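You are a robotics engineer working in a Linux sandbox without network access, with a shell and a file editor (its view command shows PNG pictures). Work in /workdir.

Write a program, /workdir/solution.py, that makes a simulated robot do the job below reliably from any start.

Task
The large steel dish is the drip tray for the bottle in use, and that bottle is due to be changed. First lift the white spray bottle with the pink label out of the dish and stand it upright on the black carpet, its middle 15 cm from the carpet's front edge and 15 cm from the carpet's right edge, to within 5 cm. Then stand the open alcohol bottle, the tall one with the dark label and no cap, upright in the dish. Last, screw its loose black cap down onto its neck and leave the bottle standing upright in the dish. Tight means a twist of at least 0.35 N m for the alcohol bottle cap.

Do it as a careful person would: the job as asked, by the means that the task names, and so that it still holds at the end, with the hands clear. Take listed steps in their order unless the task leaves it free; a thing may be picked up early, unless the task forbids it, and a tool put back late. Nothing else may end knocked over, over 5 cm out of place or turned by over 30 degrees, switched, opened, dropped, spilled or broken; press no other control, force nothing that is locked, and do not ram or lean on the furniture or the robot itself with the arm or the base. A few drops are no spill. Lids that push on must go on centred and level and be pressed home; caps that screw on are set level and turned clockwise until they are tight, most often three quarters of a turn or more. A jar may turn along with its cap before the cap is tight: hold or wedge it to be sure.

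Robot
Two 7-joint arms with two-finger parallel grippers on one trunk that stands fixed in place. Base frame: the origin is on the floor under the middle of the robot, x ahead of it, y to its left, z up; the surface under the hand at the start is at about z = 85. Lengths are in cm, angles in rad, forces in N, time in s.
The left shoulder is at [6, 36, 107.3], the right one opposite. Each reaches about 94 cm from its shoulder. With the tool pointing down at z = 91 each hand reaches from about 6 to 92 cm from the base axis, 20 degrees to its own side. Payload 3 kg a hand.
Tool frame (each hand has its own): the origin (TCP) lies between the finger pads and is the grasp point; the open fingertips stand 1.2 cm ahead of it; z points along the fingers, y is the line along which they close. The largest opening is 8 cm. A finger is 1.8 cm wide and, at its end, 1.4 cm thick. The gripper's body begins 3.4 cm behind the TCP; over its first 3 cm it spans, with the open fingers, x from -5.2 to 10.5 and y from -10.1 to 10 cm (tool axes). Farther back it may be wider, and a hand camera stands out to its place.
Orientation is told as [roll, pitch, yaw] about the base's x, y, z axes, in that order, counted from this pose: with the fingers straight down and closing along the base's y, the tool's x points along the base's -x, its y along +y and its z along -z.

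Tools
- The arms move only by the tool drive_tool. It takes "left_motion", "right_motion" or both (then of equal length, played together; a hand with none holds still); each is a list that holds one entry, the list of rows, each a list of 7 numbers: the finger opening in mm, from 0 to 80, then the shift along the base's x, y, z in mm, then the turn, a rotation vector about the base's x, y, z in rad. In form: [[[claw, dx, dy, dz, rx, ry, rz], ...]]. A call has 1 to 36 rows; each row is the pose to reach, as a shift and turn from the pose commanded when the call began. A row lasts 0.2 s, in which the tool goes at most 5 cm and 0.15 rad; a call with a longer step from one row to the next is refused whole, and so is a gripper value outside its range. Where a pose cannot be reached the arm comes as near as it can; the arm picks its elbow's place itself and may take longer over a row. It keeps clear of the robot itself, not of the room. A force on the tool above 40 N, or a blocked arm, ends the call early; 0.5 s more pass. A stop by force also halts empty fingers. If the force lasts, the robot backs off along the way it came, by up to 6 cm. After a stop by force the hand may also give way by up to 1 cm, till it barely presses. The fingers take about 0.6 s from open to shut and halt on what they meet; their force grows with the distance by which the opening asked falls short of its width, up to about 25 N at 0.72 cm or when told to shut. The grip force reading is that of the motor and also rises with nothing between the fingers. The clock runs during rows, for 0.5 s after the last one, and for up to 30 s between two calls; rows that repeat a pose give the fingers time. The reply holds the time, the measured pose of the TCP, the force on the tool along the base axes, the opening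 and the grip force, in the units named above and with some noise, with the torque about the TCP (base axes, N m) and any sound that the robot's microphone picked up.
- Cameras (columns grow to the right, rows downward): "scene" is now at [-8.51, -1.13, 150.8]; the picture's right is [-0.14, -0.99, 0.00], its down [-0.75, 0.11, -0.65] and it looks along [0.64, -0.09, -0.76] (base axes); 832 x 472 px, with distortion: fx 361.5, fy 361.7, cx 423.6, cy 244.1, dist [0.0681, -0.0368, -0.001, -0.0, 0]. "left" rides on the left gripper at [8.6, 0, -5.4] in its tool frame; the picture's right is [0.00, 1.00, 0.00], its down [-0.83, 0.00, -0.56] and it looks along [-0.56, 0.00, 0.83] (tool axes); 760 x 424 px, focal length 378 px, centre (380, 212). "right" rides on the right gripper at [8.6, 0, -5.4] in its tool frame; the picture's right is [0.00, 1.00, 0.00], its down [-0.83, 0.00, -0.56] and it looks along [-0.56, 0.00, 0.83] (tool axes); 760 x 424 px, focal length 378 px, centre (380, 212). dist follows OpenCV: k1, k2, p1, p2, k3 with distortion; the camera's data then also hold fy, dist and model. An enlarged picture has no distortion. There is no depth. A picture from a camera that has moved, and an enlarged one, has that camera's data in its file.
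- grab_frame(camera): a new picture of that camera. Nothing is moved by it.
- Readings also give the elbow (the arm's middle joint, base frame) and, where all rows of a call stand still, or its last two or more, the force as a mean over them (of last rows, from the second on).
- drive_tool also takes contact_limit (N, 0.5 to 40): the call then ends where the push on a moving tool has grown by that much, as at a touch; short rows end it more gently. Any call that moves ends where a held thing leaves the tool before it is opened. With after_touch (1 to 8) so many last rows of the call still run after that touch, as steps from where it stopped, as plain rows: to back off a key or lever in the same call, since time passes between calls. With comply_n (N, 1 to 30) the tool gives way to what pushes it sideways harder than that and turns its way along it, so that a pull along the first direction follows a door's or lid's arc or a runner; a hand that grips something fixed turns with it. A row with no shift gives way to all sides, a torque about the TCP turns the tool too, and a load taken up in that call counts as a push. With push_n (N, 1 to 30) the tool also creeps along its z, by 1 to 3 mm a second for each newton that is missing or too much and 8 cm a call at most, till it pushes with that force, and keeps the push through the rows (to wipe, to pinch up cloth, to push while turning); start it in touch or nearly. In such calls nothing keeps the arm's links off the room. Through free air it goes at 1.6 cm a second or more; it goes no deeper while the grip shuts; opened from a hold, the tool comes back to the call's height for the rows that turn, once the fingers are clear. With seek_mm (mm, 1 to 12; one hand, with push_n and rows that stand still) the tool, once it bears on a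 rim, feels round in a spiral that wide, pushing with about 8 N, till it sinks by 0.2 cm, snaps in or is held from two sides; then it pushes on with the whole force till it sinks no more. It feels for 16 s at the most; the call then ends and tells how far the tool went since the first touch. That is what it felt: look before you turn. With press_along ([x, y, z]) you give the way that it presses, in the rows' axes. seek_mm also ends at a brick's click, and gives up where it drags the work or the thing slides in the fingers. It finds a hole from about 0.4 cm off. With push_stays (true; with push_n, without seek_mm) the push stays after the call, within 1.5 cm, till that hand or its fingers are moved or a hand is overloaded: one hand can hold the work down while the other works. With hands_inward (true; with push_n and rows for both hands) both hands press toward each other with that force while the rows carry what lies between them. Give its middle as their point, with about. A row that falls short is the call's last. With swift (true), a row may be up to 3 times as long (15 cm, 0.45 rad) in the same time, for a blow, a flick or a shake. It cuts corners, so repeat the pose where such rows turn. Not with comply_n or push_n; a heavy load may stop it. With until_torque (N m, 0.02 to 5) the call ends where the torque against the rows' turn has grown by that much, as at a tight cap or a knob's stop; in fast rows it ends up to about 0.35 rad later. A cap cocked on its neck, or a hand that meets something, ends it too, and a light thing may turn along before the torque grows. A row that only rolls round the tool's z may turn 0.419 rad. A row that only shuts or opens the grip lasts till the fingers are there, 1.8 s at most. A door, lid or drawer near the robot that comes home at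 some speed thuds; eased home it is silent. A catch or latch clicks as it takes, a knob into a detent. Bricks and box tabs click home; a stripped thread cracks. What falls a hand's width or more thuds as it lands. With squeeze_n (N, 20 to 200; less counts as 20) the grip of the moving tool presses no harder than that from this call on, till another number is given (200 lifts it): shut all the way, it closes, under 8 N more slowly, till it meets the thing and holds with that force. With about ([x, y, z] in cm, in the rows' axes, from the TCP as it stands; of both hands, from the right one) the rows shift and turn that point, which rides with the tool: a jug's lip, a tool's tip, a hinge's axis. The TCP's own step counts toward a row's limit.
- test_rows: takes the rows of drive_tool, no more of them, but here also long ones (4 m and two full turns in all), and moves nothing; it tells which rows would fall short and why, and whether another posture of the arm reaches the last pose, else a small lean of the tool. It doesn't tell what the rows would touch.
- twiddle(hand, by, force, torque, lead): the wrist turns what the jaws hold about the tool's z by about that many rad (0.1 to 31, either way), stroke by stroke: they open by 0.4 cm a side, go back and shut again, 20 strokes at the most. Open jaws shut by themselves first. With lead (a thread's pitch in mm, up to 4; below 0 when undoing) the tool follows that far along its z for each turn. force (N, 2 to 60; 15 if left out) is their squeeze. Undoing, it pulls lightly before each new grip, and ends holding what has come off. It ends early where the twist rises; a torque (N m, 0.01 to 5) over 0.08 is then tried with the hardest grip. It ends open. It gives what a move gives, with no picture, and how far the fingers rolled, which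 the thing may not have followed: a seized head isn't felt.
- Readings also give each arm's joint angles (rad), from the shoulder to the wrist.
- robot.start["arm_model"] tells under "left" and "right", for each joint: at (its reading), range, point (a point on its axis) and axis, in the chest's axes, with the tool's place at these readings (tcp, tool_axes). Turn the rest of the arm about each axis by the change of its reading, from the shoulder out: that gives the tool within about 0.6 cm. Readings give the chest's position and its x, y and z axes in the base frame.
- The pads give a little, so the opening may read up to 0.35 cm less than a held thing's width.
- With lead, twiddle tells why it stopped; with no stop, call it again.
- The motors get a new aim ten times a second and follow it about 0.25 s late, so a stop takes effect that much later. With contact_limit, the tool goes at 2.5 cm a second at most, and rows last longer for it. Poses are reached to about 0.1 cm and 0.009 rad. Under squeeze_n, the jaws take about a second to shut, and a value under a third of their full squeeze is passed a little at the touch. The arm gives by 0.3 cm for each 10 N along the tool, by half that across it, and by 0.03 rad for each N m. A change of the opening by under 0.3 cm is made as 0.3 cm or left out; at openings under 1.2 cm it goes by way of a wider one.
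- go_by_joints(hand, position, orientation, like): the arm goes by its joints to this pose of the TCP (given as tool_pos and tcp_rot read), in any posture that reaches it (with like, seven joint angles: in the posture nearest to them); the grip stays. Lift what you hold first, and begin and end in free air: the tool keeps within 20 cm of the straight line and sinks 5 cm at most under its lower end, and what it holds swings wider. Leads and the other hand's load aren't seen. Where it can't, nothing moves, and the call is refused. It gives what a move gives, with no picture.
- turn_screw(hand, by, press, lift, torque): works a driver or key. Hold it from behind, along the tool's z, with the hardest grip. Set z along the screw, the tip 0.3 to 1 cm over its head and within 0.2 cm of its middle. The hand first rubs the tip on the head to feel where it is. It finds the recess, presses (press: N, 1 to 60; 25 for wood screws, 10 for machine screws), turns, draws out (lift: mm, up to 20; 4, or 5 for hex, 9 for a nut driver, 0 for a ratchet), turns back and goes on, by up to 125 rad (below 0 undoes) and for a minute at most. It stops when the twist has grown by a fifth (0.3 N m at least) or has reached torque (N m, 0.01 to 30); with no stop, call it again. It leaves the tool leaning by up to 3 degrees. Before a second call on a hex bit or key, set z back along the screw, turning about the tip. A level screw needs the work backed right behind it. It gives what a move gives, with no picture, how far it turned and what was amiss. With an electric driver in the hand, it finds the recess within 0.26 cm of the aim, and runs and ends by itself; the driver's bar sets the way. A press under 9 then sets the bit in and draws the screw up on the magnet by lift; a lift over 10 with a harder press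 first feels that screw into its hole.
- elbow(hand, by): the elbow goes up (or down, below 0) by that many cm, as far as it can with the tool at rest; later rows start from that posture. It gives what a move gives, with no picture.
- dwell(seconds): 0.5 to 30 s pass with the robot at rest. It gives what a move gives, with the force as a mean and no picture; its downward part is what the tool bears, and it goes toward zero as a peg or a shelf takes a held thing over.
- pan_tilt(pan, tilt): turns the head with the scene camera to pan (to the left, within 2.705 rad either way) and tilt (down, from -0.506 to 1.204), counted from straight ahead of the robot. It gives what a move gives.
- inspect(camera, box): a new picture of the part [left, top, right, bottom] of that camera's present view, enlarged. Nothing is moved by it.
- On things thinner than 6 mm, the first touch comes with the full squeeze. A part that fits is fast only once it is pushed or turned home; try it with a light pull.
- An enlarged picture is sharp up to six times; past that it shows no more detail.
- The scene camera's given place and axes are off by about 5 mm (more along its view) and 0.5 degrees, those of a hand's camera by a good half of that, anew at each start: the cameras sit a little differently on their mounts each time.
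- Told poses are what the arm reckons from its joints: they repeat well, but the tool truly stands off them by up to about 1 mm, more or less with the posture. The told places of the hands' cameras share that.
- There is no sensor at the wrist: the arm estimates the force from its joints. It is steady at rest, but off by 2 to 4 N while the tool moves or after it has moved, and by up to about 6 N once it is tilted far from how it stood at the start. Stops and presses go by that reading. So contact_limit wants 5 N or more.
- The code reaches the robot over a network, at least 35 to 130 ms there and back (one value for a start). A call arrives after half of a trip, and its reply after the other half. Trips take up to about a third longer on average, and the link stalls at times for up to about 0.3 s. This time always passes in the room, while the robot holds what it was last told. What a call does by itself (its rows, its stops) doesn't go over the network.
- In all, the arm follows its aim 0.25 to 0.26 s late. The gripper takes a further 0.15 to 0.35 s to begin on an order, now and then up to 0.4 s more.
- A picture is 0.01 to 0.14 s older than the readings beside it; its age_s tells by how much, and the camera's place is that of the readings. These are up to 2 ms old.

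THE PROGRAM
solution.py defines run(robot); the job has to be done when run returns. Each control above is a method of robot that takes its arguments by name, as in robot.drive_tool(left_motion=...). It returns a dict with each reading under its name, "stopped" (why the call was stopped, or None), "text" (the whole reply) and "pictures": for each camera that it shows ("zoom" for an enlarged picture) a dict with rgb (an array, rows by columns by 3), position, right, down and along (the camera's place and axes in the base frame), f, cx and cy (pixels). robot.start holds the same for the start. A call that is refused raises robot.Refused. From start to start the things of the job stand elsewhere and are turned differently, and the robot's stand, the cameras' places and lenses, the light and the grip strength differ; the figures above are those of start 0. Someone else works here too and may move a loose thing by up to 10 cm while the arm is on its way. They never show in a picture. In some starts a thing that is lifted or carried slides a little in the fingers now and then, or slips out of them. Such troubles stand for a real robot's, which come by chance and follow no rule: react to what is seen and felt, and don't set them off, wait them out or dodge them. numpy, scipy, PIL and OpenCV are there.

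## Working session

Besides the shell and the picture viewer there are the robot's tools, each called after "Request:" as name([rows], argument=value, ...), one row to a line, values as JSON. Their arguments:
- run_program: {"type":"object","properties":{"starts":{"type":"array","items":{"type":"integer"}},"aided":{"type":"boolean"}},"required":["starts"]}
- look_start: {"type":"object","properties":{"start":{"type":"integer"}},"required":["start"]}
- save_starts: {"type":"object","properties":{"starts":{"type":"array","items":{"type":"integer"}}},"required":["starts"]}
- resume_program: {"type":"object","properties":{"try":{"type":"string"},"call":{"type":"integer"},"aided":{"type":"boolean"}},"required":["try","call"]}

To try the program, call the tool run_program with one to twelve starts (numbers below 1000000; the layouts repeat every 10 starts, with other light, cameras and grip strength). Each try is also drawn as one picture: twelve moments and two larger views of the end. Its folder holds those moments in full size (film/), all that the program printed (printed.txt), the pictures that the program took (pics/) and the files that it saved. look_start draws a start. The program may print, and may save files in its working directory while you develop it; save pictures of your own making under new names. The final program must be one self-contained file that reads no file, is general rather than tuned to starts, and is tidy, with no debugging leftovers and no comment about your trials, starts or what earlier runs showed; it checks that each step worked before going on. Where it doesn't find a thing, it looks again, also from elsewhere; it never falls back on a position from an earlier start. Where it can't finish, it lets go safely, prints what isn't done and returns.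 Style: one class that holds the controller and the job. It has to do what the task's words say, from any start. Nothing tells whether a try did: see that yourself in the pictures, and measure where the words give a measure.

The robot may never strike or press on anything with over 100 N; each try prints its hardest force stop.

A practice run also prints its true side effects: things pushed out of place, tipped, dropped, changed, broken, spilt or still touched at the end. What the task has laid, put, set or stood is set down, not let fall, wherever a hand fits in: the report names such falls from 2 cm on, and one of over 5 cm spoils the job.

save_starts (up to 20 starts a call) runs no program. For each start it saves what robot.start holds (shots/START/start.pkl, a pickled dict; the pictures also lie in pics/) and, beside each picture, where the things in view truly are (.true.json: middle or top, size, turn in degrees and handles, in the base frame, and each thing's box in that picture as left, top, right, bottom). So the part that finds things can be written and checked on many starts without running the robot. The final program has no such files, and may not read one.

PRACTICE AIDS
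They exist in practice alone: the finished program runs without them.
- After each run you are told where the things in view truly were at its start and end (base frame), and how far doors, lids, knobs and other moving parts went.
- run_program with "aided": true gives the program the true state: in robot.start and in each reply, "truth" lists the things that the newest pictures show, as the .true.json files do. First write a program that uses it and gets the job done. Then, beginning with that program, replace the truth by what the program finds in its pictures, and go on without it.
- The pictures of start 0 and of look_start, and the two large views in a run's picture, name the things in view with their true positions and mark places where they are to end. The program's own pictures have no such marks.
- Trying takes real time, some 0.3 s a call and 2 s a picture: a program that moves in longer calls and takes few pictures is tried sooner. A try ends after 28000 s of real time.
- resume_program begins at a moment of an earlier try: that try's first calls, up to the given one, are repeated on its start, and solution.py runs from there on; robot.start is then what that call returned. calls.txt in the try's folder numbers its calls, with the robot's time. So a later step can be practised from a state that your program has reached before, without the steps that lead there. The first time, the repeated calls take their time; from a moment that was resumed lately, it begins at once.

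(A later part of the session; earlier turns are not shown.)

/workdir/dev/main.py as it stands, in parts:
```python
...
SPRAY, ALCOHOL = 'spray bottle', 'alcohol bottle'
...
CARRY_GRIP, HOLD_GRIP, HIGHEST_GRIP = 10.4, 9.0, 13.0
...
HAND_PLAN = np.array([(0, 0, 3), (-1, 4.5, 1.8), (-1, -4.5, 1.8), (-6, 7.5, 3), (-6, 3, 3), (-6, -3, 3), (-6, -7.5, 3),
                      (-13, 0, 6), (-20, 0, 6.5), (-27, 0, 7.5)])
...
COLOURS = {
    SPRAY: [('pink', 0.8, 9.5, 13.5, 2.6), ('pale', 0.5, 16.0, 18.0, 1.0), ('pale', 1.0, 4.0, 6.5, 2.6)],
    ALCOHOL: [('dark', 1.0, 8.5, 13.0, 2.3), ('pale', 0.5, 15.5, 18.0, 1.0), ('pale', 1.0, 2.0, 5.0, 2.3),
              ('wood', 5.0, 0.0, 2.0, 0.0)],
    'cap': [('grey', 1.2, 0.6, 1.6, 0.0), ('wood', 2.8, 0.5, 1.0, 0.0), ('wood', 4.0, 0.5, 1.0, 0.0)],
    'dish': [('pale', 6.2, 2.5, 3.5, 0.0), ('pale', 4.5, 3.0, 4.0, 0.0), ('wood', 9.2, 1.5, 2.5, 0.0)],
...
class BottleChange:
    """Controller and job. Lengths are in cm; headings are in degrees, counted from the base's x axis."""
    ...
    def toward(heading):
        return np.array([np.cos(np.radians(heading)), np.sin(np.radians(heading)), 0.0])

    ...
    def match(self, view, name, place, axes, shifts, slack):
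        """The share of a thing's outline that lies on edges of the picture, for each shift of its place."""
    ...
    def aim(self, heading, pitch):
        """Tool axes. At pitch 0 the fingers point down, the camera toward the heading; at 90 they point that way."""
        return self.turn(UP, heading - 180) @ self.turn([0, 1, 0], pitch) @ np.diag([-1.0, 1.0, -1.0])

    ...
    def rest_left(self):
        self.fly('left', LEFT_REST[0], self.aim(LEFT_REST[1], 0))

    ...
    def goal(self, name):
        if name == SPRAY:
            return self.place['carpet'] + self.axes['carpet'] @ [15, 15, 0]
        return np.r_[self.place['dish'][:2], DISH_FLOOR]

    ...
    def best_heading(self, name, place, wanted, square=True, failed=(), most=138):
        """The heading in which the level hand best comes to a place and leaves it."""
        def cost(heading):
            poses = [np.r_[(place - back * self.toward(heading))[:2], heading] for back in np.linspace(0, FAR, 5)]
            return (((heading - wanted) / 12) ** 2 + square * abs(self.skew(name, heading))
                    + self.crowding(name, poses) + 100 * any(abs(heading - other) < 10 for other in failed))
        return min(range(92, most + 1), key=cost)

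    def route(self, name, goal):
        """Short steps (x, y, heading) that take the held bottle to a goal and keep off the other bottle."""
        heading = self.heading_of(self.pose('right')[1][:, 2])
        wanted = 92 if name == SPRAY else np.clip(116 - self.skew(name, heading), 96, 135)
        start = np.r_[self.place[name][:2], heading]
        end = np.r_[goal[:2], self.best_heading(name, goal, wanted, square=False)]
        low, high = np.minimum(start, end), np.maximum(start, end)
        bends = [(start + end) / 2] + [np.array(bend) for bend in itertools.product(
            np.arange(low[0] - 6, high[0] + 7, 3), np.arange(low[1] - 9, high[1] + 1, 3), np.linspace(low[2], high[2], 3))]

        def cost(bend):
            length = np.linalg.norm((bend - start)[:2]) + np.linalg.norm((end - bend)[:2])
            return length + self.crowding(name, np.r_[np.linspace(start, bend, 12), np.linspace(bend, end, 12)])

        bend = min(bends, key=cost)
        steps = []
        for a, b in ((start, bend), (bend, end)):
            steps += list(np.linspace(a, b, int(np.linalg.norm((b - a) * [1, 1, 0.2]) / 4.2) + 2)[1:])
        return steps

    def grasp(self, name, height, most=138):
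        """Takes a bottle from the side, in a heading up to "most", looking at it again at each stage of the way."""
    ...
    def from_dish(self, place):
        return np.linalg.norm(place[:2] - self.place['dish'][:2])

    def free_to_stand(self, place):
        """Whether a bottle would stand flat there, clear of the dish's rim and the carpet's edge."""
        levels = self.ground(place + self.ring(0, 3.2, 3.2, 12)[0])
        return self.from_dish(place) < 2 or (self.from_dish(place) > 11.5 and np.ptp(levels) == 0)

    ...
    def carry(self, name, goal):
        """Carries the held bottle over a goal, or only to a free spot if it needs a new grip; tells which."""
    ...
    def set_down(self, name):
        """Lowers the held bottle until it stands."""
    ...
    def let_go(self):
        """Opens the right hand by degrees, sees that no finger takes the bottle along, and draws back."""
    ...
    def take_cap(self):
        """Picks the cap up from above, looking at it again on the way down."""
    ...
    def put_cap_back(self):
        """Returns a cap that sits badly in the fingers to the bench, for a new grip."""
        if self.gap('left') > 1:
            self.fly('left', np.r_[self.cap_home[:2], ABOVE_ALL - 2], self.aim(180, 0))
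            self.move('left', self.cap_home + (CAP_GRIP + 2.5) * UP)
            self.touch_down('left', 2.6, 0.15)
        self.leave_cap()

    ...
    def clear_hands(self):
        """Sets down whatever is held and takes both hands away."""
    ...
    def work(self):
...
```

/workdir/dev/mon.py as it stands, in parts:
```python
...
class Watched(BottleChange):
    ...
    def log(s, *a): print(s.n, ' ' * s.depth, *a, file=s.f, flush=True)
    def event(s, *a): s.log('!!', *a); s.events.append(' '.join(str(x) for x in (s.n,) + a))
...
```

View /workdir/runs/018_start21/film.png

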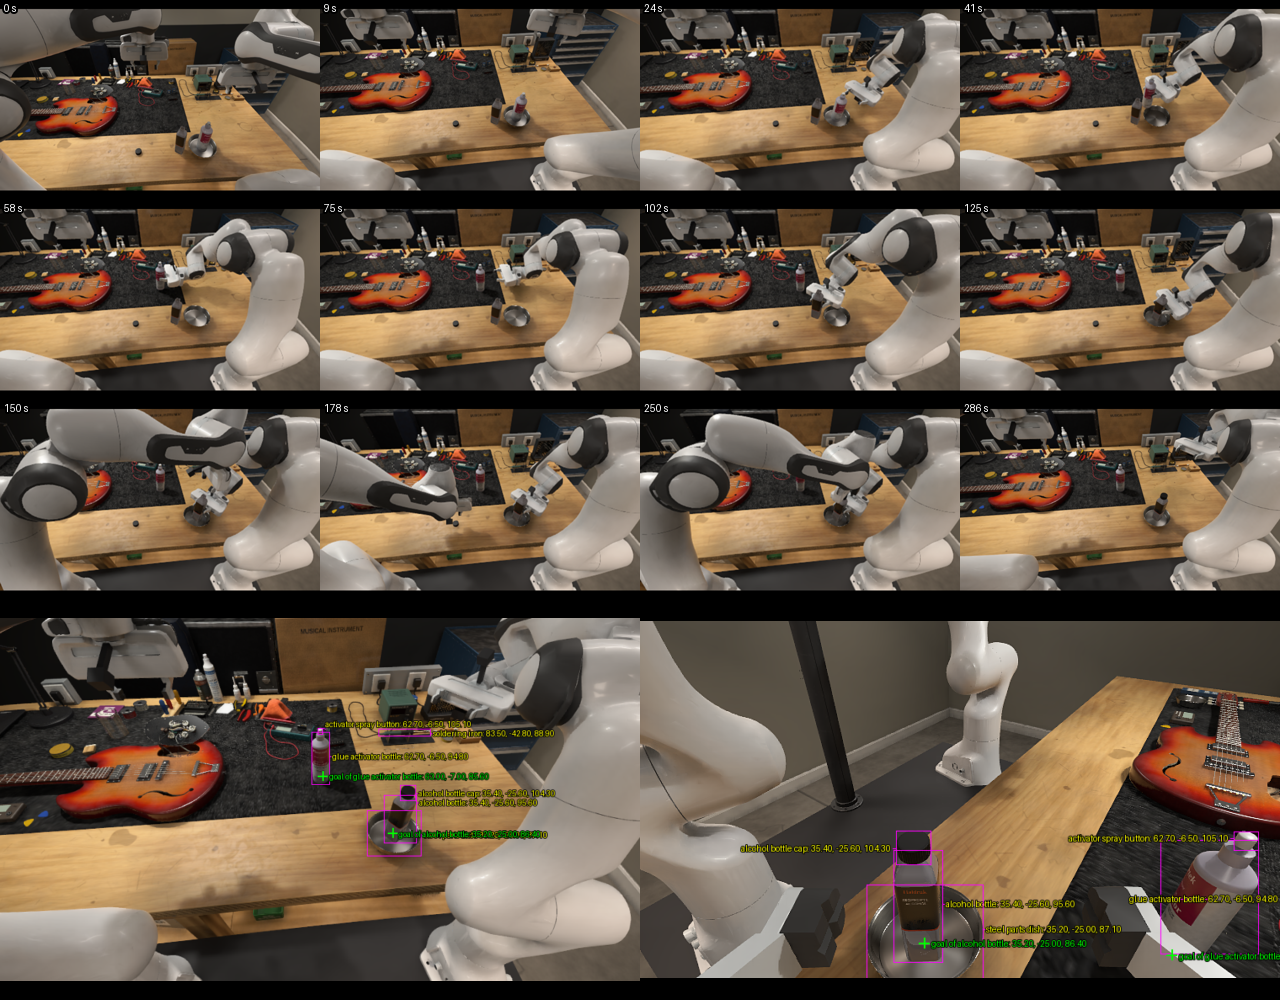

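```bash
cd /workdir/dev; sed -i 's/np.clip(116 - self.skew(name, heading), 96, 135)/np.clip(112 - self.skew(name, heading), 94, 135)/' main.py
cat > e4.py <<'EOF'
class Moved(Watched):
    def prepare(s):
        super().prepare()
        rng = np.random.default_rng(int(abs(s.robot.start['pictures']['scene']['rgb'].sum())))
        old = dict(s.place)
        for _ in range(200):
            a = rng.choice([180, 180, 135, 225, 0, 45, 315, 90, 270]) + rng.uniform(-15, 15); g = old[ALCOHOL] + 10 * s.toward(a)
            if s.from_dish(g) > 11.6 and np.linalg.norm(g[:2] - old['dish'][:2] - [0, 35]) > 8 and s.free_to_stand(g): break
        s.event('move alcohol', int(a), g)
        s.grasp(ALCOHOL, CARRY_GRIP); s.carry(ALCOHOL, g); s.set_down(ALCOHOL); s.let_go(); s.clear_hands()
        s.place[ALCOHOL] = old[ALCOHOL]; s.rng = rng; s.event('job')
    def cap_bottle(s):
        s.clear_hands(); s.take_cap(); old = s.cap_home
        a = s.rng.choice([180, 180, 135, 225, 0, 45, 315, 90, 270]) + s.rng.uniform(-15, 15); s.cap_home = old + 10 * s.toward(a)
        s.event('move cap', int(a), s.cap_home); s.put_cap_back(); s.rest_left(); s.place['cap'] = old; s.event('job')
        super().cap_bottle()
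def run(robot):
    w = Moved(robot)
    try: w.work()
    except Exception: s = traceback.format_exc(); w.log(s); print(s[-600:])
    open('events.txt', 'w').write('\n'.join(w.events) + f'\n{w.n} calls t={w.state["t"]}\n')
EOF
cat main.py mon.py e4.py > ../solution.py
```

```text
(no output)
```

Request:
run_program(starts=[30,31,32,33,34,35,36,37,38,39], aided=true)

```text
start 30: the program ran to its end; ended at 219 s after 186 calls; force stops 0; side effects: activator tipped; picture: runs/019_start30/film.png
truly, at the start (base frame, cm): glue activator bottle middle [35.2, -20.0, 95.6], turned -90.0 degrees; black bench carpet top [64.0, 5.0, 85.6], turned -90.0 degrees; alcohol bottle middle [33.6, 2.9, 94.2], turned 76.0 degrees; parts dish top [35.2, -20.0, 86.4], turned -90.0 degrees; activator spray button middle [35.2, -20.0, 105.9], slid to -0.0 (shut 0.0, open 0.4); grey jack lead middle [78.5, 45.5, 89.4]; steel parts dish middle [35.2, -20.0, 87.1], turned -90.0 degrees; thin ground lead middle [77.0, 50.2, 88.4]; test lead middle [85.5, 14.9, 86.3]; wired control plate middle [84.6, 50.3, 94.1], turned -84.0 degrees; braided pickup lead middle [77.3, 53.0, 88.9]; test lead plug middle [92.2, 17.1, 88.8], turned -110.0 degrees; test lead plug middle [91.7, 15.8, 88.8], turned -110.0 degrees; test lead middle [90.5, 18.6, 86.5]; alcohol bottle cap middle [35.0, 15.0, 85.8], turned -90.0 degrees; short shielded lead middle [79.6, 56.0, 89.0]
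truly, at the end (base frame, cm): glue activator bottle middle [22.4, -29.5, 87.8], turned -98.0 degrees; black bench carpet top [64.0, 5.0, 85.6], turned -90.0 degrees; alcohol bottle middle [25.4, -2.9, 94.2], turned 26.0 degrees; parts dish top [35.4, -19.9, 86.4], turned -91.0 degrees; steel parts dish middle [35.4, -19.9, 87.1], turned -91.0 degrees; cored solder wire middle [77.7, -34.9, 85.1], turned -87.0 degrees; alcohol bottle cap middle [35.0, 15.0, 85.8], turned -90.0 degrees; soldering iron middle [83.5, -37.8, 88.9], turned -90.0 degrees
truly, parts that move: activator spray button slides from 0 (shut) to 4 (open) mm: -0 at the start, -0 to -0 on the way, -0 at the end
Stopped: the spray bottle is not to be seen standing on the bench.
Not done: standing the spray bottle on the carpet; standing the alcohol bottle in the dish; screwing its cap tight.

start 31: the program ran to its end; ended at 136 s after 120 calls; force stops 0; side effects: activator tipped; activator is still touched; picture: runs/019_start31/film.png
truly, at the start (base frame, cm): glue activator bottle middle [35.2, -25.0, 95.6], turned -90.0 degrees; black bench carpet top [64.0, 0.0, 85.6], turned -90.0 degrees; alcohol bottle middle [35.1, -12.8, 94.2], turned 58.0 degrees; parts dish top [35.2, -25.0, 86.4], turned -90.0 degrees; activator spray button middle [35.2, -25.0, 105.9], slid to -0.0 (shut 0.0, open 0.4); steel parts dish middle [35.2, -25.0, 87.1], turned -90.0 degrees; alcohol bottle cap middle [35.0, 10.0, 85.8], turned -90.0 degrees; cored solder wire middle [77.7, -39.9, 85.1], turned -87.0 degrees; soldering iron middle [83.5, -42.8, 88.9], turned -90.0 degrees
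truly, at the end (base frame, cm): glue activator bottle middle [-14.0, -10.7, 76.7], turned -7.0 degrees; black bench carpet top [64.0, 0.0, 85.6], turned -90.0 degrees; alcohol bottle middle [24.4, -10.0, 94.2], turned 21.0 degrees; parts dish top [35.3, -24.9, 86.4], turned -88.0 degrees; steel parts dish middle [35.3, -24.9, 87.1], turned -88.0 degrees; cored solder wire middle [77.7, -39.9, 85.1], turned -87.0 degrees; soldering iron middle [83.5, -42.8, 88.9], turned -90.0 degrees
truly, parts that move: activator spray button slides from 0 (shut) to 4 (open) mm: -0 at the start, -0 to -0 on the way, -0 at the end
Stopped: the spray bottle could not be grasped.
Not done: standing the spray bottle on the carpet; standing the alcohol bottle in the dish; screwing its cap tight.

start 32: the program ran to its end; ended at 410 s after 231 calls; force stops 0; side effects: none; picture: runs/019_start32/film.png
truly, at the start (base frame, cm): glue activator bottle middle [40.2, -20.0, 95.6], turned -90.0 degrees; black bench carpet top [69.0, 5.0, 85.6], turned -90.0 degrees; alcohol bottle middle [41.8, -1.4, 94.2], turned -106.0 degrees; parts dish top [40.2, -20.0, 86.4], turned -90.0 degrees; activator spray button middle [40.2, -20.0, 105.9], slid to -0.0 (shut 0.0, open 0.4); alcohol bottle cap middle [40.0, 15.0, 85.8], turned -90.0 degrees; steel parts dish middle [40.2, -20.0, 87.1], turned -90.0 degrees
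truly, at the end (base frame, cm): glue activator bottle middle [67.2, -1.2, 94.8], turned -150.0 degrees; black bench carpet top [69.0, 5.0, 85.6], turned -90.0 degrees; alcohol bottle middle [40.3, -19.7, 95.6], turned -61.0 degrees; parts dish top [40.2, -20.0, 86.4], turned -90.0 degrees; alcohol bottle cap middle [40.3, -19.7, 104.3], turned -2.0 degrees; steel parts dish middle [40.2, -20.0, 87.1], turned -90.0 degrees; activator spray button middle [67.2, -1.2, 105.1], slid to -0.0 (shut 0.0, open 0.4)
truly, parts that move: activator spray button slides from 0 (shut) to 4 (open) mm: -0 at the start, -0 to -0 on the way, -0 at the end; multimeter dial turns from 0 (shut) to 180 (open) degrees: 0 at the start, 0 to 0 on the way, 0 at the end
Done.

start 33: the program ran to its end; ended at 417 s after 227 calls; force stops 0; side effects: none; picture: runs/019_start33/film.png
truly, at the start (base frame, cm): glue activator bottle middle [35.2, -20.0, 95.6], turned -90.0 degrees; black bench carpet top [64.0, 5.0, 85.6], turned -90.0 degrees; alcohol bottle middle [34.2, 1.3, 94.2], turned -150.0 degrees; parts dish top [35.2, -20.0, 86.4], turned -90.0 degrees; activator spray button middle [35.2, -20.0, 105.9], slid to -0.0 (shut 0.0, open 0.4); cored solder wire middle [77.6, -34.9, 85.1], turned -87.0 degrees; steel parts dish middle [35.2, -20.0, 87.1], turned -90.0 degrees; soldering iron middle [83.5, -37.8, 88.9], turned -90.0 degrees; single coil pickup middle [81.5, -9.6, 86.3], turned -82.0 degrees; alcohol bottle cap middle [35.0, 15.0, 85.8], turned -90.0 degrees; soldering iron cradle middle [83.5, -39.8, 87.3], turned -90.0 degrees; amplifier fuse middle [79.0, -4.0, 85.9], turned -20.0 degrees; test lead middle [85.5, 14.9, 86.3]
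truly, at the end (base frame, cm): glue activator bottle middle [62.2, -1.3, 94.8], turned -118.0 degrees; black bench carpet top [64.0, 5.0, 85.6], turned -90.0 degrees; alcohol bottle middle [35.2, -19.9, 95.6], turned -160.0 degrees; parts dish top [35.2, -20.0, 86.4], turned -90.0 degrees; alcohol bottle cap middle [35.2, -19.9, 104.3], turned -12.0 degrees; steel parts dish middle [35.2, -20.0, 87.1], turned -90.0 degrees; activator spray button middle [62.2, -1.3, 105.1], slid to -0.0 (shut 0.0, open 0.4); cored solder wire middle [77.6, -34.9, 85.1], turned -87.0 degrees; soldering iron middle [83.5, -37.8, 88.9], turned -90.0 degrees
truly, parts that move: activator spray button slides from 0 (shut) to 4 (open) mm: -0 at the start, -0 to -0 on the way, -0 at the end; multimeter dial turns from 0 (shut) to 180 (open) degrees: 0 at the start, 0 to 0 on the way, 0 at the end
Done.

start 34: the program ran to its end; ended at 428 s after 238 calls; force stops 0; side effects: none; picture: runs/019_start34/film.png
truly, at the start (base frame, cm): glue activator bottle middle [40.2, -20.0, 95.6], turned -90.0 degrees; black bench carpet top [69.0, 5.0, 85.6], turned -90.0 degrees; alcohol bottle middle [42.3, 9.0, 94.2], turned 73.0 degrees; parts dish top [40.2, -20.0, 86.4], turned -90.0 degrees; activator spray button middle [40.2, -20.0, 105.9], slid to -0.0 (shut 0.0, open 0.4); alcohol bottle cap middle [40.0, 15.0, 85.8], turned -90.0 degrees; steel parts dish middle [40.2, -20.0, 87.1], turned -90.0 degrees; cored solder wire middle [82.6, -34.9, 85.1], turned -87.0 degrees; soldering iron middle [88.5, -37.8, 88.9], turned -90.0 degrees
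truly, at the end (base frame, cm): glue activator bottle middle [67.6, -1.5, 94.8], turned -118.0 degrees; black bench carpet top [69.0, 5.0, 85.6], turned -90.0 degrees; alcohol bottle middle [40.0, -19.8, 95.6], turned 29.0 degrees; parts dish top [40.2, -20.0, 86.4], turned -90.0 degrees; alcohol bottle cap middle [40.0, -19.8, 104.3], turned 2.0 degrees; steel parts dish middle [40.2, -20.0, 87.1], turned -90.0 degrees; activator spray button middle [67.6, -1.5, 105.1], slid to -0.0 (shut 0.0, open 0.4)
truly, parts that move: activator spray button slides from 0 (shut) to 4 (open) mm: -0 at the start, -0 to -0 on the way, -0 at the end; multimeter dial turns from 0 (shut) to 180 (open) degrees: 0 at the start, 0 to 0 on the way, 0 at the end
Done.

start 35: the program ran to its end; ended at 89 s after 79 calls; force stops 0; side effects: activator tipped; activator on the floor; picture: runs/019_start35/film.png
truly, at the start (base frame, cm): glue activator bottle middle [45.2, -20.0, 95.6], turned -90.0 degrees; black bench carpet top [74.0, 5.0, 85.6], turned -90.0 degrees; alcohol bottle middle [45.8, -7.5, 94.2], turned 170.0 degrees; parts dish top [45.2, -20.0, 86.4], turned -90.0 degrees; activator spray button middle [45.2, -20.0, 105.9], slid to -0.0 (shut 0.0, open 0.4); alcohol bottle cap middle [45.0, 15.0, 85.8], turned -90.0 degrees; steel parts dish middle [45.2, -20.0, 87.1], turned -90.0 degrees
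truly, at the end (base frame, cm): glue activator bottle middle [3.4, -135.3, 2.8], turned 93.0 degrees; black bench carpet top [74.0, 5.0, 85.6], turned -90.0 degrees; alcohol bottle middle [35.6, -9.2, 94.2], turned 124.0 degrees; parts dish top [45.2, -20.0, 86.4], turned -90.0 degrees; steel parts dish middle [45.2, -20.0, 87.1], turned -90.0 degrees; alcohol bottle cap middle [45.0, 15.0, 85.8], turned -90.0 degrees
truly, parts that move: activator spray button slides from 0 (shut) to 4 (open) mm: -0 at the start, -0 to -0 on the way, -0 at the end
Stopped: the spray bottle is not to be seen standing on the bench.
Not done: standing the spray bottle on the carpet; standing the alcohol bottle in the dish; screwing its cap tight.

start 36: the program ran to its end; ended at 424 s after 241 calls; force stops 0; side effects: none; picture: runs/019_start36/film.png
truly, at the start (base frame, cm): glue activator bottle middle [40.2, -25.0, 95.6], turned -90.0 degrees; black bench carpet top [69.0, 0.0, 85.6], turned -90.0 degrees; alcohol bottle middle [39.6, -4.7, 94.2], turned 60.0 degrees; parts dish top [40.2, -25.0, 86.4], turned -90.0 degrees; activator spray button middle [40.2, -25.0, 105.9], slid to -0.0 (shut 0.0, open 0.4); steel parts dish middle [40.2, -25.0, 87.1], turned -90.0 degrees; alcohol bottle cap middle [40.0, 10.0, 85.8], turned -90.0 degrees
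truly, at the end (base frame, cm): glue activator bottle middle [67.2, -6.4, 94.8], turned -118.0 degrees; black bench carpet top [69.0, 0.0, 85.6], turned -90.0 degrees; alcohol bottle middle [39.7, -25.0, 95.6], turned 23.0 degrees; parts dish top [40.2, -25.0, 86.4], turned -90.0 degrees; alcohol bottle cap middle [39.7, -25.0, 104.3], turned 6.0 degrees; steel parts dish middle [40.2, -25.0, 87.1], turned -90.0 degrees; activator spray button middle [67.2, -6.4, 105.1], slid to -0.0 (shut 0.0, open 0.4)
truly, parts that move: activator spray button slides from 0 (shut) to 4 (open) mm: -0 at the start, -0 to -0 on the way, -0 at the end; multimeter dial turns from 0 (shut) to 180 (open) degrees: 0 at the start, 0 to 0 on the way, 0 at the end
Done.

start 37: the program ran to its end; ended at 76 s after 51 calls; force stops 0; side effects: none; picture: runs/019_start37/film.png
truly, at the start (base frame, cm): glue activator bottle middle [40.2, -20.0, 95.6], turned -90.0 degrees; black bench carpet top [69.0, 5.0, 85.6], turned -90.0 degrees; alcohol bottle middle [40.1, 8.9, 94.2], turned -16.0 degrees; parts dish top [40.2, -20.0, 86.4], turned -90.0 degrees; activator spray button middle [40.2, -20.0, 105.9], slid to -0.0 (shut 0.0, open 0.4); steel parts dish middle [40.2, -20.0, 87.1], turned -90.0 degrees
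truly, at the end (base frame, cm): glue activator bottle middle [40.2, -20.0, 95.6], turned -90.0 degrees; black bench carpet top [69.0, 5.0, 85.6], turned -90.0 degrees; alcohol bottle middle [31.6, 10.1, 94.2], turned -19.0 degrees; parts dish top [40.2, -20.0, 86.4], turned -90.0 degrees; activator spray button middle [40.2, -20.0, 105.9], slid to -0.0 (shut 0.0, open 0.4); steel parts dish middle [40.2, -20.0, 87.1], turned -90.0 degrees; alcohol bottle cap middle [40.0, 15.0, 85.8], turned -90.0 degrees
truly, parts that move: activator spray button slides from 0 (shut) to 4 (open) mm: -0 at the start, -0 to -0 on the way, -0 at the end
Stopped: the alcohol bottle does not come down on a flat spot.
Not done: standing the spray bottle on the carpet; standing the alcohol bottle in the dish; screwing its cap tight.

start 38: the program ran to its end; ended at 427 s after 231 calls; force stops 1, the hardest at 40 N; side effects: none; picture: runs/019_start38/film.png
truly, at the start (base frame, cm): glue activator bottle middle [45.2, -20.0, 95.6], turned -90.0 degrees; black bench carpet top [74.0, 5.0, 85.6], turned -90.0 degrees; alcohol bottle middle [46.3, -1.9, 94.2], turned 148.0 degrees; parts dish top [45.2, -20.0, 86.4], turned -90.0 degrees; activator spray button middle [45.2, -20.0, 105.9], slid to -0.0 (shut 0.0, open 0.4); steel parts dish middle [45.2, -20.0, 87.1], turned -90.0 degrees; cored solder wire middle [87.6, -34.9, 85.1], turned -87.0 degrees
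truly, at the end (base frame, cm): glue activator bottle middle [72.8, -1.3, 94.8], turned -118.0 degrees; black bench carpet top [74.0, 5.0, 85.6], turned -90.0 degrees; alcohol bottle middle [45.4, -20.0, 95.6], turned 111.0 degrees; parts dish top [45.2, -20.0, 86.4], turned -90.0 degrees; alcohol bottle cap middle [45.4, -20.0, 104.3], turned 0.0 degrees; steel parts dish middle [45.2, -20.0, 87.1], turned -90.0 degrees; activator spray button middle [72.8, -1.3, 105.1], slid to -0.0 (shut 0.0, open 0.4)
truly, parts that move: activator spray button slides from 0 (shut) to 4 (open) mm: -0 at the start, -0 to -0 on the way, -0 at the end; multimeter dial turns from 0 (shut) to 180 (open) degrees: 0 at the start, 0 to 0 on the way, 0 at the end
Done.

start 39: the program ran to its end; ended at 385 s after 224 calls; force stops 0; side effects: none; picture: runs/019_start39/film.png
truly, at the start (base frame, cm): glue activator bottle middle [45.2, -20.0, 95.6], turned -90.0 degrees; black bench carpet top [74.0, 5.0, 85.6], turned -90.0 degrees; alcohol bottle middle [43.8, -0.4, 94.2], turned 69.0 degrees; parts dish top [45.2, -20.0, 86.4], turned -90.0 degrees; activator spray button middle [45.2, -20.0, 105.9], slid to -0.0 (shut 0.0, open 0.4); alcohol bottle cap middle [45.0, 15.0, 85.8], turned -90.0 degrees; steel parts dish middle [45.2, -20.0, 87.1], turned -90.0 degrees
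truly, at the end (base frame, cm): glue activator bottle middle [72.4, -1.4, 94.8], turned -118.0 degrees; black bench carpet top [74.0, 5.0, 85.6], turned -90.0 degrees; alcohol bottle middle [45.2, -20.1, 95.6], turned 21.0 degrees; parts dish top [45.2, -20.0, 86.4], turned -90.0 degrees; alcohol bottle cap middle [45.2, -20.1, 104.3], turned 67.0 degrees; steel parts dish middle [45.2, -20.0, 87.1], turned -90.0 degrees; activator spray button middle [72.4, -1.4, 105.1], slid to -0.0 (shut 0.0, open 0.4)
truly, parts that move: activator spray button slides from 0 (shut) to 4 (open) mm: -0 at the start, -0 to -0 on the way, -0 at the end; multimeter dial turns from 0 (shut) to 180 (open) degrees: 0 at the start, 0 to 0 on the way, 0 at the end
Done.
```

```bash
cd /workdir; for d in runs/019_*; do echo "== $d"; grep -v -E "grasp|take_cap |put_cap|job" $d/events.txt | cut -c1-150 | head -14; done
```

```text
== runs/019_start30
12 move alcohol 213 [25.33 -2.91 85.  ]
26 CHANGE spray bottle None [-0.3 -0.2  0.1] tilt 2 z 86.4
28 CHANGE spray bottle None [-10.8  -6.8  -5.7] tilt 111 z 80.8
29 CHANGE spray bottle None [-0.3 -0.3  0.5] tilt 103 z 81.2
30 CHANGE spray bottle None [-1.4 -2.2 -2.7] tilt 90 z 78.6
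48 right hand out of reach, approached as far as the arm can: row 3 (row 3: joint 4 at its end (1 is at the shoul
49 right hand out of reach, approached as far as the arm can: row 2 (row 2: joint 4 at its end (1 is at the shoul
50 right hand out of reach, approached as far as the arm can: row 2 (row 2: joint 4 at its end (1 is at the shoul
66 right hand out of reach, approached as far as the arm can: row 15 (row 15: joint 4 at its end (1 is at the sho
67 right hand out of reach, approached as far as the arm can: row 1 (row 1: joint 4 at its end (1 is at the shoul
186 calls t=218.0
== runs/019_start31
12 move alcohol 144 [26.58 -6.66 85.  ]
18 CHANGE spray bottle None [-1.1  1.   0.1] tilt 0 z 86.4
20 CHANGE spray bottle None [-6.1  6.1 -4.8] tilt 89 z 81.6
20 CHANGE dish None [-0.4  0.5  1.2] tilt 0 z 86.2
24 CHANGE spray bottle None [0.3 0.3 0.2] tilt 109 z 81.8
24 CHANGE dish None [ 0.5 -0.4 -1.2] tilt 0 z 85.0
25 CHANGE spray bottle None [-1.2  0.9 -1. ] tilt 110 z 80.8
26 heard: thud
26 CHANGE spray bottle None [-41.2   6.1 -13.3] tilt 90 z 67.6
32 right hand out of reach, approached as far as the arm can: row 2 (row 2: joint 4 at its end (1 is at the shoul
34 right hand out of reach, approached as far as the arm can: row 1 (row 1: joint 4 at its end (1 is at the shoul
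36 right hand out of reach, approached as far as the arm can: row 1 (row 1: joint 4 at its end (1 is at the shoul
38 right hand out of reach, approached as far as the arm can: row 1 (row 1: joint 4 at its end (1 is at the shoul
40 right hand out of reach, approached as far as the arm can: row 1 (row 1: joint 4 at its end (1 is at the shoul
== runs/019_start32
12 move alcohol 172 [31.47 -0.1  85.  ]
36 CHANGE spray bottle None [-2.  -0.3  0.4] tilt 12 z 86.8
46 CHANGE spray bottle None [ 4.2 -5.3  0. ] tilt 16 z 86.8
47 CHANGE spray bottle None [-0.5  2.6 -0.4] tilt 0 z 86.4
153 move cap 262 [38.64  5.07 85.  ]
221 CHANGE alcohol bottle right [0.  0.4 0.1] tilt 0 z 86.4
221 CHANGE cap None [0.2 0.3 0. ] tilt 0 z 103.4
231 calls t=409.4
== runs/019_start33
12 move alcohol 32 [42.86  6.64 85.  ]
147 move cap 176 [25.   15.55 85.  ]
227 calls t=416.3
== runs/019_start34
12 move alcohol 221 [36.29  2.57 85.  ]
152 move cap 223 [32.69  8.12 85.  ]
238 calls t=426.6
== runs/019_start35
12 move alcohol 192 [35.58 -9.27 85.  ]
18 CHANGE spray bottle None [-0.9  0.6  0.1] tilt 0 z 86.4
20 CHANGE spray bottle None [-8.2  3.4 -4.6] tilt 89 z 81.8
20 CHANGE dish None [-0.5  0.3  1.1] tilt 0 z 86.1
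24 CHANGE spray bottle None [ 0.4 -0.2  0.5] tilt 100 z 82.4
24 CHANGE dish None [ 0.5 -0.3 -1.1] tilt 0 z 85.0
26 heard: thud, thud
26 CHANGE spray bottle None [-36.4 -39.7 -88.8] tilt 90 z -6.4
27 CHANGE spray bottle None [ 0. -1.  0.] tilt 90 z -6.4
28 CHANGE spray bottle None [  1.9 -48.8   0. ] tilt 90 z -6.4
29 CHANGE spray bottle None [ 0.  -0.7  0. ] tilt 90 z -6.4
30 CHANGE spray bottle None [  1.2 -25.4   0. ] tilt 90 z -6.4
32 CHANGE spray bottle None [ 0.2 -3.5  0. ] tilt 90 z -6.4
79 calls t=88.3
== runs/019_start36
12 move alcohol 50 [45.33  2.83 85.  ]
147 move cap 126 [34.09 18.12 85.  ]
241 calls t=422.5
== runs/019_start37
12 move alcohol 180 [31.48  9.98 85.  ]
51 calls t=75.6
== runs/019_start38
12 move alcohol 325 [53.88 -6.97 85.  ]
141 move cap 131 [38.32 22.44 85.  ]
145 stopped in row 18 (left hand): the force on the tool passed its limit at 40 N (the readings are from after the
231 calls t=425.8
== runs/019_start39
12 move alcohol -12 [54.38 -2.43 85.  ]
36 CHANGE alcohol bottle right [-0.   0.   0.4] tilt 0 z 85.0
143 move cap 235 [39.35  6.64 85.  ]
145 heard: thud
145 stopped in row 6 (left hand): the held thing left the tool; the commanded pose is now the measured one
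145 CHANGE cap left [-0.4  1.  25.5] tilt 0 z 86.1
146 CHANGE cap left [ -0.   0. -23.] tilt 0 z 85.0
147 CHANGE cap left [-0.1 -0.1 -1.1] tilt 0 z 85.0
152 CHANGE cap left [0.  0.5 0. ] tilt 0 z 85.0
224 calls t=383.8
```

```bash
cd /workdir; awk '$1>=18' runs/019_start37/diag.txt | sed 's/ M .*//' | cut -c1-150 | tail -42; grep "fit spray" runs/019_start30/diag.txt | awk '$1>36' | cut -c1-90 | awk 'NR<=14'; grep -c "fit spray" runs/019_start30/diag.txt
```

```text
28   . drive_tool right t 38.7 [35.85  9.31 97.47] gap 5.38 F [3.8, 3.1, -1.9]
29   fit alcohol bottle [35.   10.01 89.02] yaw 73 lean 0.6 score 0.45 err [-0.8   0.61  1.92] cpu 0.6
29   fit alcohol bottle [34.98 10.03 89.18] yaw 73 lean 0.6 score 0.37 err [-0.82  0.63  2.08] cpu 0.1
30   . drive_tool right t 41.0 [33.68  9.63 97.49] gap 5.38 F [3.8, 3.1, -3.1]
31   fit alcohol bottle [32.95 10.39 88.87] yaw 72 lean 0.9 score 0.37 err [-0.65  0.69  1.77] cpu 0.6
31   fit alcohol bottle [32.91 10.43 89.08] yaw 70 lean 0.9 score 0.3 err [-0.69  0.73  1.98] cpu 0.1
32   . drive_tool right t 43.2 [31.55  9.98 97.55] gap 5.38 F [4.6, 3.2, -2.8]
33   fit alcohol bottle [30.92 10.69 89.02] yaw 71 lean 0.4 score 0.48 err [-0.58  0.59  1.92] cpu 0.5
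33   fit alcohol bottle [30.93 10.68 89.17] yaw 72 lean 0.4 score 0.4 err [-0.57  0.58  2.07] cpu 0.1
33  ] carry True
33  [ set_down alcohol bottle
34   . drive_tool right t 47.3 [31.62  9.99 95.39] gap 5.38 F [2.3, 2.9, -0.9]
34      > stopped in row 14 (right hand): the force on the tool changed by as much as was asked; the commanded pose now lies on the row's line, as far
35   fit alcohol bottle [30.93 10.7  87.03] yaw 72 lean 0.3 score 0.51 err [-0.57  0.6   2.03] cpu 0.5
35   fit alcohol bottle [30.94 10.69 87.04] yaw 73 lean 0.3 score 0.41 err [-0.56  0.59  2.04] cpu 0.1
36   . drive_tool right t 49.1 [31.63  9.98 95.39] gap 5.38 F [2.2, 3.1, -1.1]
36      > stopped in row 2 (right hand): the force on the tool changed by as much as was asked; the commanded pose now lies on the row's line, as far 
37   fit alcohol bottle [30.95 10.67 87.03] yaw 73 lean 0.2 score 0.52 err [-0.65  0.57  2.03] cpu 0.5
37   fit alcohol bottle [30.96 10.66 87.  ] yaw 72 lean 0.2 score 0.41 err [-0.64  0.56  2.  ] cpu 0.1
38   . drive_tool right t 51.0 [31.62  9.98 95.39] gap 5.38 F [2.5, 2.9, -1.1]
38      > stopped in row 3 (right hand): the force on the tool changed by as much as was asked; the commanded pose now lies on the row's line, as far 
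39   fit alcohol bottle [30.94 10.67 87.11] yaw 72 lean 0.3 score 0.52 err [-0.56  0.57  2.11] cpu 0.5
39   fit alcohol bottle [30.94 10.68 87.11] yaw 72 lean 0.3 score 0.44 err [-0.56  0.58  2.11] cpu 0.1
40   . drive_tool right t 52.8 [31.62  9.97 95.39] gap 5.38 F [2.4, 2.9, -1.0]
40      > stopped in row 3 (right hand): the force on the tool changed by as much as was asked; the commanded pose now lies on the row's line, as far 
41   fit alcohol bottle [30.95 10.65 87.13] yaw 72 lean 0.2 score 0.52 err [-0.55  0.55  2.13] cpu 0.5
41   fit alcohol bottle [30.95 10.65 87.14] yaw 72 lean 0.2 score 0.43 err [-0.55  0.55  2.14] cpu 0.1
41  [ clear_hands
42   . drive_tool right t 54.7 [31.61  9.96 95.39] gap 5.38 F [3.0, 3.1, -0.9]
42      > stopped in row 3 (right hand): the force on the tool changed by as much as was asked; the commanded pose now lies on the row's line, as far 
42   [ let_go
43    . drive_tool right t 56.6 [31.61  9.97 95.4 ] gap 5.5 F [2.8, 3.4, -1.1]
44    . drive_tool right t 58.0 [31.61  9.97 95.4 ] gap 5.79 F [2.8, 3.3, -1.1]
45    . drive_tool right t 59.4 [31.61  9.97 95.4 ] gap 6.08 F [3.0, 3.3, -1.2]
46    . drive_tool right t 60.8 [31.61  9.96 95.4 ] gap 6.5 F [3.0, 3.3, -1.2]
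47    . drive_tool right t 62.6 [31.61  9.97 95.4 ] gap 8.0 F [3.0, 3.3, -1.2]
48    fit alcohol bottle [32.62 11.08 85.  ] yaw 68 lean 0.0 score 0.4 err [1.02 0.98 0.  ] cpu 0.4
49    . drive_tool right t 68.2 [39.3   2.15 96.39] gap 8.0 F [3.5, 3.4, -2.7]
49   ] let_go None
50   . drive_tool right t 70.8 [ 39.36   2.13 115.04] gap 8.0 F [3.7, 3.6, -1.7]
51   . drive_tool right t 75.6 [ 49.93 -37.94 117.97] gap 8.0 F [2.9, 3.0, -1.4]
51  ] clear_hands None
52    fit spray bottle [ 32.68 -22.86  86.4 ] yaw 0 lean 0.0 score 0.06 err [10.28  6.64  
54    fit spray bottle [ 20.67 -46.75  85.  ] yaw 0 lean 0.0 score 0.06 err [ -1.73 -17.25
55    fit spray bottle [25.89 -3.   85.  ] yaw 0 lean 0.0 score 0.36 err [ 3.49 26.5   6.4
57    fit spray bottle [ 19.61 -46.05  85.  ] yaw 0 lean 0.0 score 0.06 err [ -2.79 -16.55
58    fit spray bottle [25.88 -3.   85.  ] yaw 0 lean 0.0 score 0.35 err [ 3.48 26.5   6.4
61    fit spray bottle [73.96 20.64 85.6 ] yaw 0 lean 0.0 score 0.16 err [51.56 50.14  7.0
62    fit spray bottle [68.48 31.95 85.6 ] yaw 0 lean 0.0 score 0.25 err [46.08 61.45  7.0
63    fit spray bottle [25.39 -3.19 85.  ] yaw 0 lean 0.0 score 0.39 err [ 2.99 26.31  6.4
69     fit spray bottle [25.89 -3.   85.  ] yaw 0 lean 0.0 score 0.34 err [ 3.49 26.5   6.
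71     fit spray bottle [ 39.99 -38.31  85.  ] yaw 0 lean 0.0 score 0.08 err [17.59 -8.81 
72     fit spray bottle [ 41.57 -37.72  85.  ] yaw 0 lean 0.0 score 0.08 err [19.17 -8.22 
73     fit spray bottle [ 40.87 -39.05  85.  ] yaw 0 lean 0.0 score 0.1 err [18.47 -9.55  
74     fit spray bottle [ 40.88 -39.04  85.  ] yaw 0 lean 0.0 score 0.12 err [18.48 -9.54 
77     fit spray bottle [ 21.25 -48.42  85.  ] yaw 0 lean 0.0 score 0.06 err [ -1.15 -18.9
80
```

```bash
cd /workdir; cat > dev/scores.py <<'EOF'
import glob, re, sys, numpy as np, collections
S = collections.defaultdict(list)
for f in sum([glob.glob(f'runs/{p}_*/diag.txt') for p in sys.argv[1:]], []):
    stack = []
    for l in open(f):
        m = re.match(r'\d+\s+\[ (\w+)', l)
        if m: stack.append(m.group(1))
        elif re.match(r'\d+\s+\] ', l) and stack: stack.pop()
        m = re.search(r'fit ([a-z ]+) \[.*score (\S+) err \[(.*)\]', l)
        if m:
            e = np.array(m.group(3).split(), float); ok = np.linalg.norm(e[:2]) < 2.6
            S[m.group(1), stack[-1] if stack else '-', ok].append((float(m.group(2)), np.linalg.norm(e[:2]), abs(e[2])))
for k in sorted(S):
    v = np.array(S[k]); print(k, len(v), 'score', np.percentile(v[:, 0], [0, 5, 50, 100]).round(2), *(('err', np.percentile(v[:, 1], [50, 100]).round(2), 'z', v[:, 2].max()) if k[2] else ()))
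EOF
python dev/scores.py 015 018; cat > dev/t10.py <<'EOF'
import numpy as np, itertools, pickle, glob
from main import *
class Fake: start = {}
w = BottleChange(Fake)
worst = []
for d0 in (12, 18, 24):
  for a in range(0, 360, 30):
    for r in (5, 10):
        dish = np.array([40., -20, 85]); al = dish + [0, d0, 0] + r * w.toward(a)
        if np.linalg.norm(al - dish) < 10.5: continue
        w.place = {'dish': dish, 'carpet': dish + [12.8, 3, .6], SPRAY: dish + [0, 0, 1.4], ALCOHOL: al}; w.axes = {'carpet': np.eye(3), ALCOHOL: np.eye(3), SPRAY: np.eye(3)}
        h = w.best_heading(SPRAY, w.place[SPRAY], 120)
        w.pose = lambda hand: (None, w.aim(h, 90))
        st = np.array([np.r_[dish[:2], h]] + w.route(SPRAY, w.goal(SPRAY)))
        st = np.vstack([np.linspace(a_, b_, 5) for a_, b_ in zip(st, st[1:])] + [[np.r_[(w.goal(SPRAY) - b * w.toward(st[-1, 2]))[:2], st[-1, 2]] for b in range(12)]])
        c = st[:, :1] + 1j * st[:, 1:2] + np.exp(1j * np.radians(st[:, 2:])) * (HAND_PLAN[:, 0] + 1j * HAND_PLAN[:, 1])
        worst.append(((np.abs(c - complex(*al[:2])) - HAND_PLAN[:, 2] - 3).min().round(1), d0, a, r, h, int(st[-1, 2])))
print(sorted(worst)[:6])
sc = {n: [] for n in COLOURS}
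EOF
cd dev; python t10.py
```

```text
('alcohol bottle', 'carry', np.False_) 1 score [0.21 0.21 0.21 0.21]
('alcohol bottle', 'carry', np.True_) 257 score [0.22 0.43 0.58 0.74] err [0.17 2.34] z 0.44
('alcohol bottle', 'find', np.True_) 68 score [0.6  0.61 0.69 0.76] err [0.25 1.69] z 0.0
('alcohol bottle', 'grasp', np.True_) 60 score [0.63 0.67 0.73 0.82] err [0.1 0.3] z 0.0
('alcohol bottle', 'let_go', np.True_) 30 score [0.44 0.44 0.62 0.75] err [0.15 0.31] z 0.0
('alcohol bottle', 'set_down', np.True_) 30 score [0.29 0.43 0.56 0.7 ] err [0.28 0.47] z 0.42
('alcohol bottle', 'stand', np.True_) 15 score [0.63 0.64 0.67 0.73] err [0.12 0.23] z 0.0
('cap', 'find', np.True_) 16 score [0.81 0.83 0.86 0.9 ] err [0.34 0.75] z 0.05
('cap', 'see_held_cap', np.True_) 50 score [0.52 0.54 0.66 0.76] err [0.19 0.39] z 0.49
('cap', 'take_cap', np.True_) 48 score [0.71 0.74 0.84 0.9 ] err [0.1  0.28] z 0.05
('cap', 'watch_cap', np.True_) 9 score [0.22 0.24 0.34 0.48] err [0.29 0.35] z 0.1
('dish', 'find', np.True_) 82 score [0.53 0.54 0.59 0.7 ] err [0.2  1.56] z 0.0
('dish', 'stand', np.True_) 15 score [0.47 0.5  0.53 0.57] err [0.19 0.44] z 0.0
('neck', 'measure_neck', np.True_) 45 score [0.55 0.59 0.65 0.81] err [0.12 0.38] z 0.0
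('spray bottle', 'align_scene_camera', np.True_) 15 score [0.49 0.51 0.61 0.64] err [0.32 1.91] z 0.05
('spray bottle', 'carry', np.True_) 166 score [0.49 0.53 0.6  0.66] err [0.14 0.7 ] z 0.65
('spray bottle', 'find', np.True_) 65 score [0.41 0.5  0.65 0.71] err [0.33 1.89] z 0.05
('spray bottle', 'grasp', np.True_) 32 score [0.51 0.53 0.62 0.7 ] err [0.17 0.3 ] z 0.05
('spray bottle', 'let_go', np.True_) 18 score [0.44 0.45 0.55 0.62] err [0.36 1.14] z 0.05
('spray bottle', 'set_down', np.True_) 16 score [0.5  0.52 0.58 0.63] err [0.19 0.66] z 0.56
('spray bottle', 'stand', np.True_) 16 score [0.53 0.53 0.61 0.72] err [0.21 0.41] z 0.05
[(np.float64(2.9), 12, 330, 10, 105, 92), (np.float64(3.3), 18, 300, 10, 117, 92), (np.float64(3.4), 12, 0, 10, 120, 92), (np.float64(3.5), 12, 0, 5, 120, 92), (np.float64(3.6), 12, 30, 10, 120, 92), (np.float64(3.6), 18, 330, 10, 120, 92)]
```

```bash
cd /workdir; grep -H -E "fit (alcohol|spray) bottle.*score 0\.([0-3][0-9]?|4|41) " runs/01[58]_*/diag.txt | cut -c6-150
```

```text
015_start10/diag.txt:88    fit alcohol bottle [33.61  0.66 85.64] yaw 72 lean 9.4 score 0.22 err [ 0.01 -2.34  0.44] cpu 0.3
015_start10/diag.txt:88    fit alcohol bottle [33.62  0.39 85.64] yaw 92 lean 9.4 score 0.21 err [ 0.02 -2.61  0.44] cpu 0.1
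015_start10/diag.txt:90    fit alcohol bottle [33.78 -0.92 85.38] yaw 79 lean 0.2 score 0.41 err [-0.12  0.38  0.18] cpu 0.4
015_start12/diag.txt:67    fit alcohol bottle [41.88 -1.75 85.06] yaw 73 lean 0.9 score 0.35 err [-0.02 -0.45  0.06] cpu 0.4
015_start20/diag.txt:67    fit alcohol bottle [33.56  3.03 84.92] yaw 76 lean 0.2 score 0.34 err [-0.04 -0.17 -0.08] cpu 0.3
015_start20/diag.txt:81    fit alcohol bottle [ 34.71 -16.32  90.57] yaw 126 lean 0.2 score 0.37 err [ 0.11 -0.22 -0.13] cpu 0.1
015_start20/diag.txt:83    fit alcohol bottle [ 35.14 -20.33  90.56] yaw 127 lean 0.4 score 0.3 err [ 0.24 -0.43 -0.24] cpu 0.1
015_start20/diag.txt:86    fit alcohol bottle [ 35.13 -20.31  85.98] yaw 130 lean 0.5 score 0.29 err [ 0.23 -0.41 -0.42] cpu 0.1
015_start22/diag.txt:71    fit alcohol bottle [41.83 -1.65 85.2 ] yaw 73 lean 0.7 score 0.33 err [ 0.03 -0.45  0.2 ] cpu 0.3
015_start27/diag.txt:79     fit spray bottle [67.67 -1.21 85.6 ] yaw 0 lean 0.0 score 0.41 err [0.27 0.59 0.05] cpu 0.1
015_start27/diag.txt:87    fit alcohol bottle [40.01  9.41 84.62] yaw 73 lean 0.2 score 0.39 err [-0.09  0.51 -0.38] cpu 0.1
015_start27/diag.txt:89    fit alcohol bottle [40.    9.39 87.17] yaw 73 lean 0.2 score 0.36 err [ 0.    0.49 -0.33] cpu 0.1
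015_start27/diag.txt:91    fit alcohol bottle [39.92  5.01 87.27] yaw 75 lean 0.5 score 0.4 err [-0.08  0.31 -0.23] cpu 0.1
015_start27/diag.txt:105    fit alcohol bottle [ 39.9  -16.43  90.65] yaw 115 lean 0.7 score 0.38 err [-0.1   0.07  0.05] cpu 0.1
015_start27/diag.txt:107    fit alcohol bottle [ 39.85 -19.98  90.79] yaw 114 lean 0.9 score 0.4 err [-0.05  0.12  0.09] cpu 0.1
```

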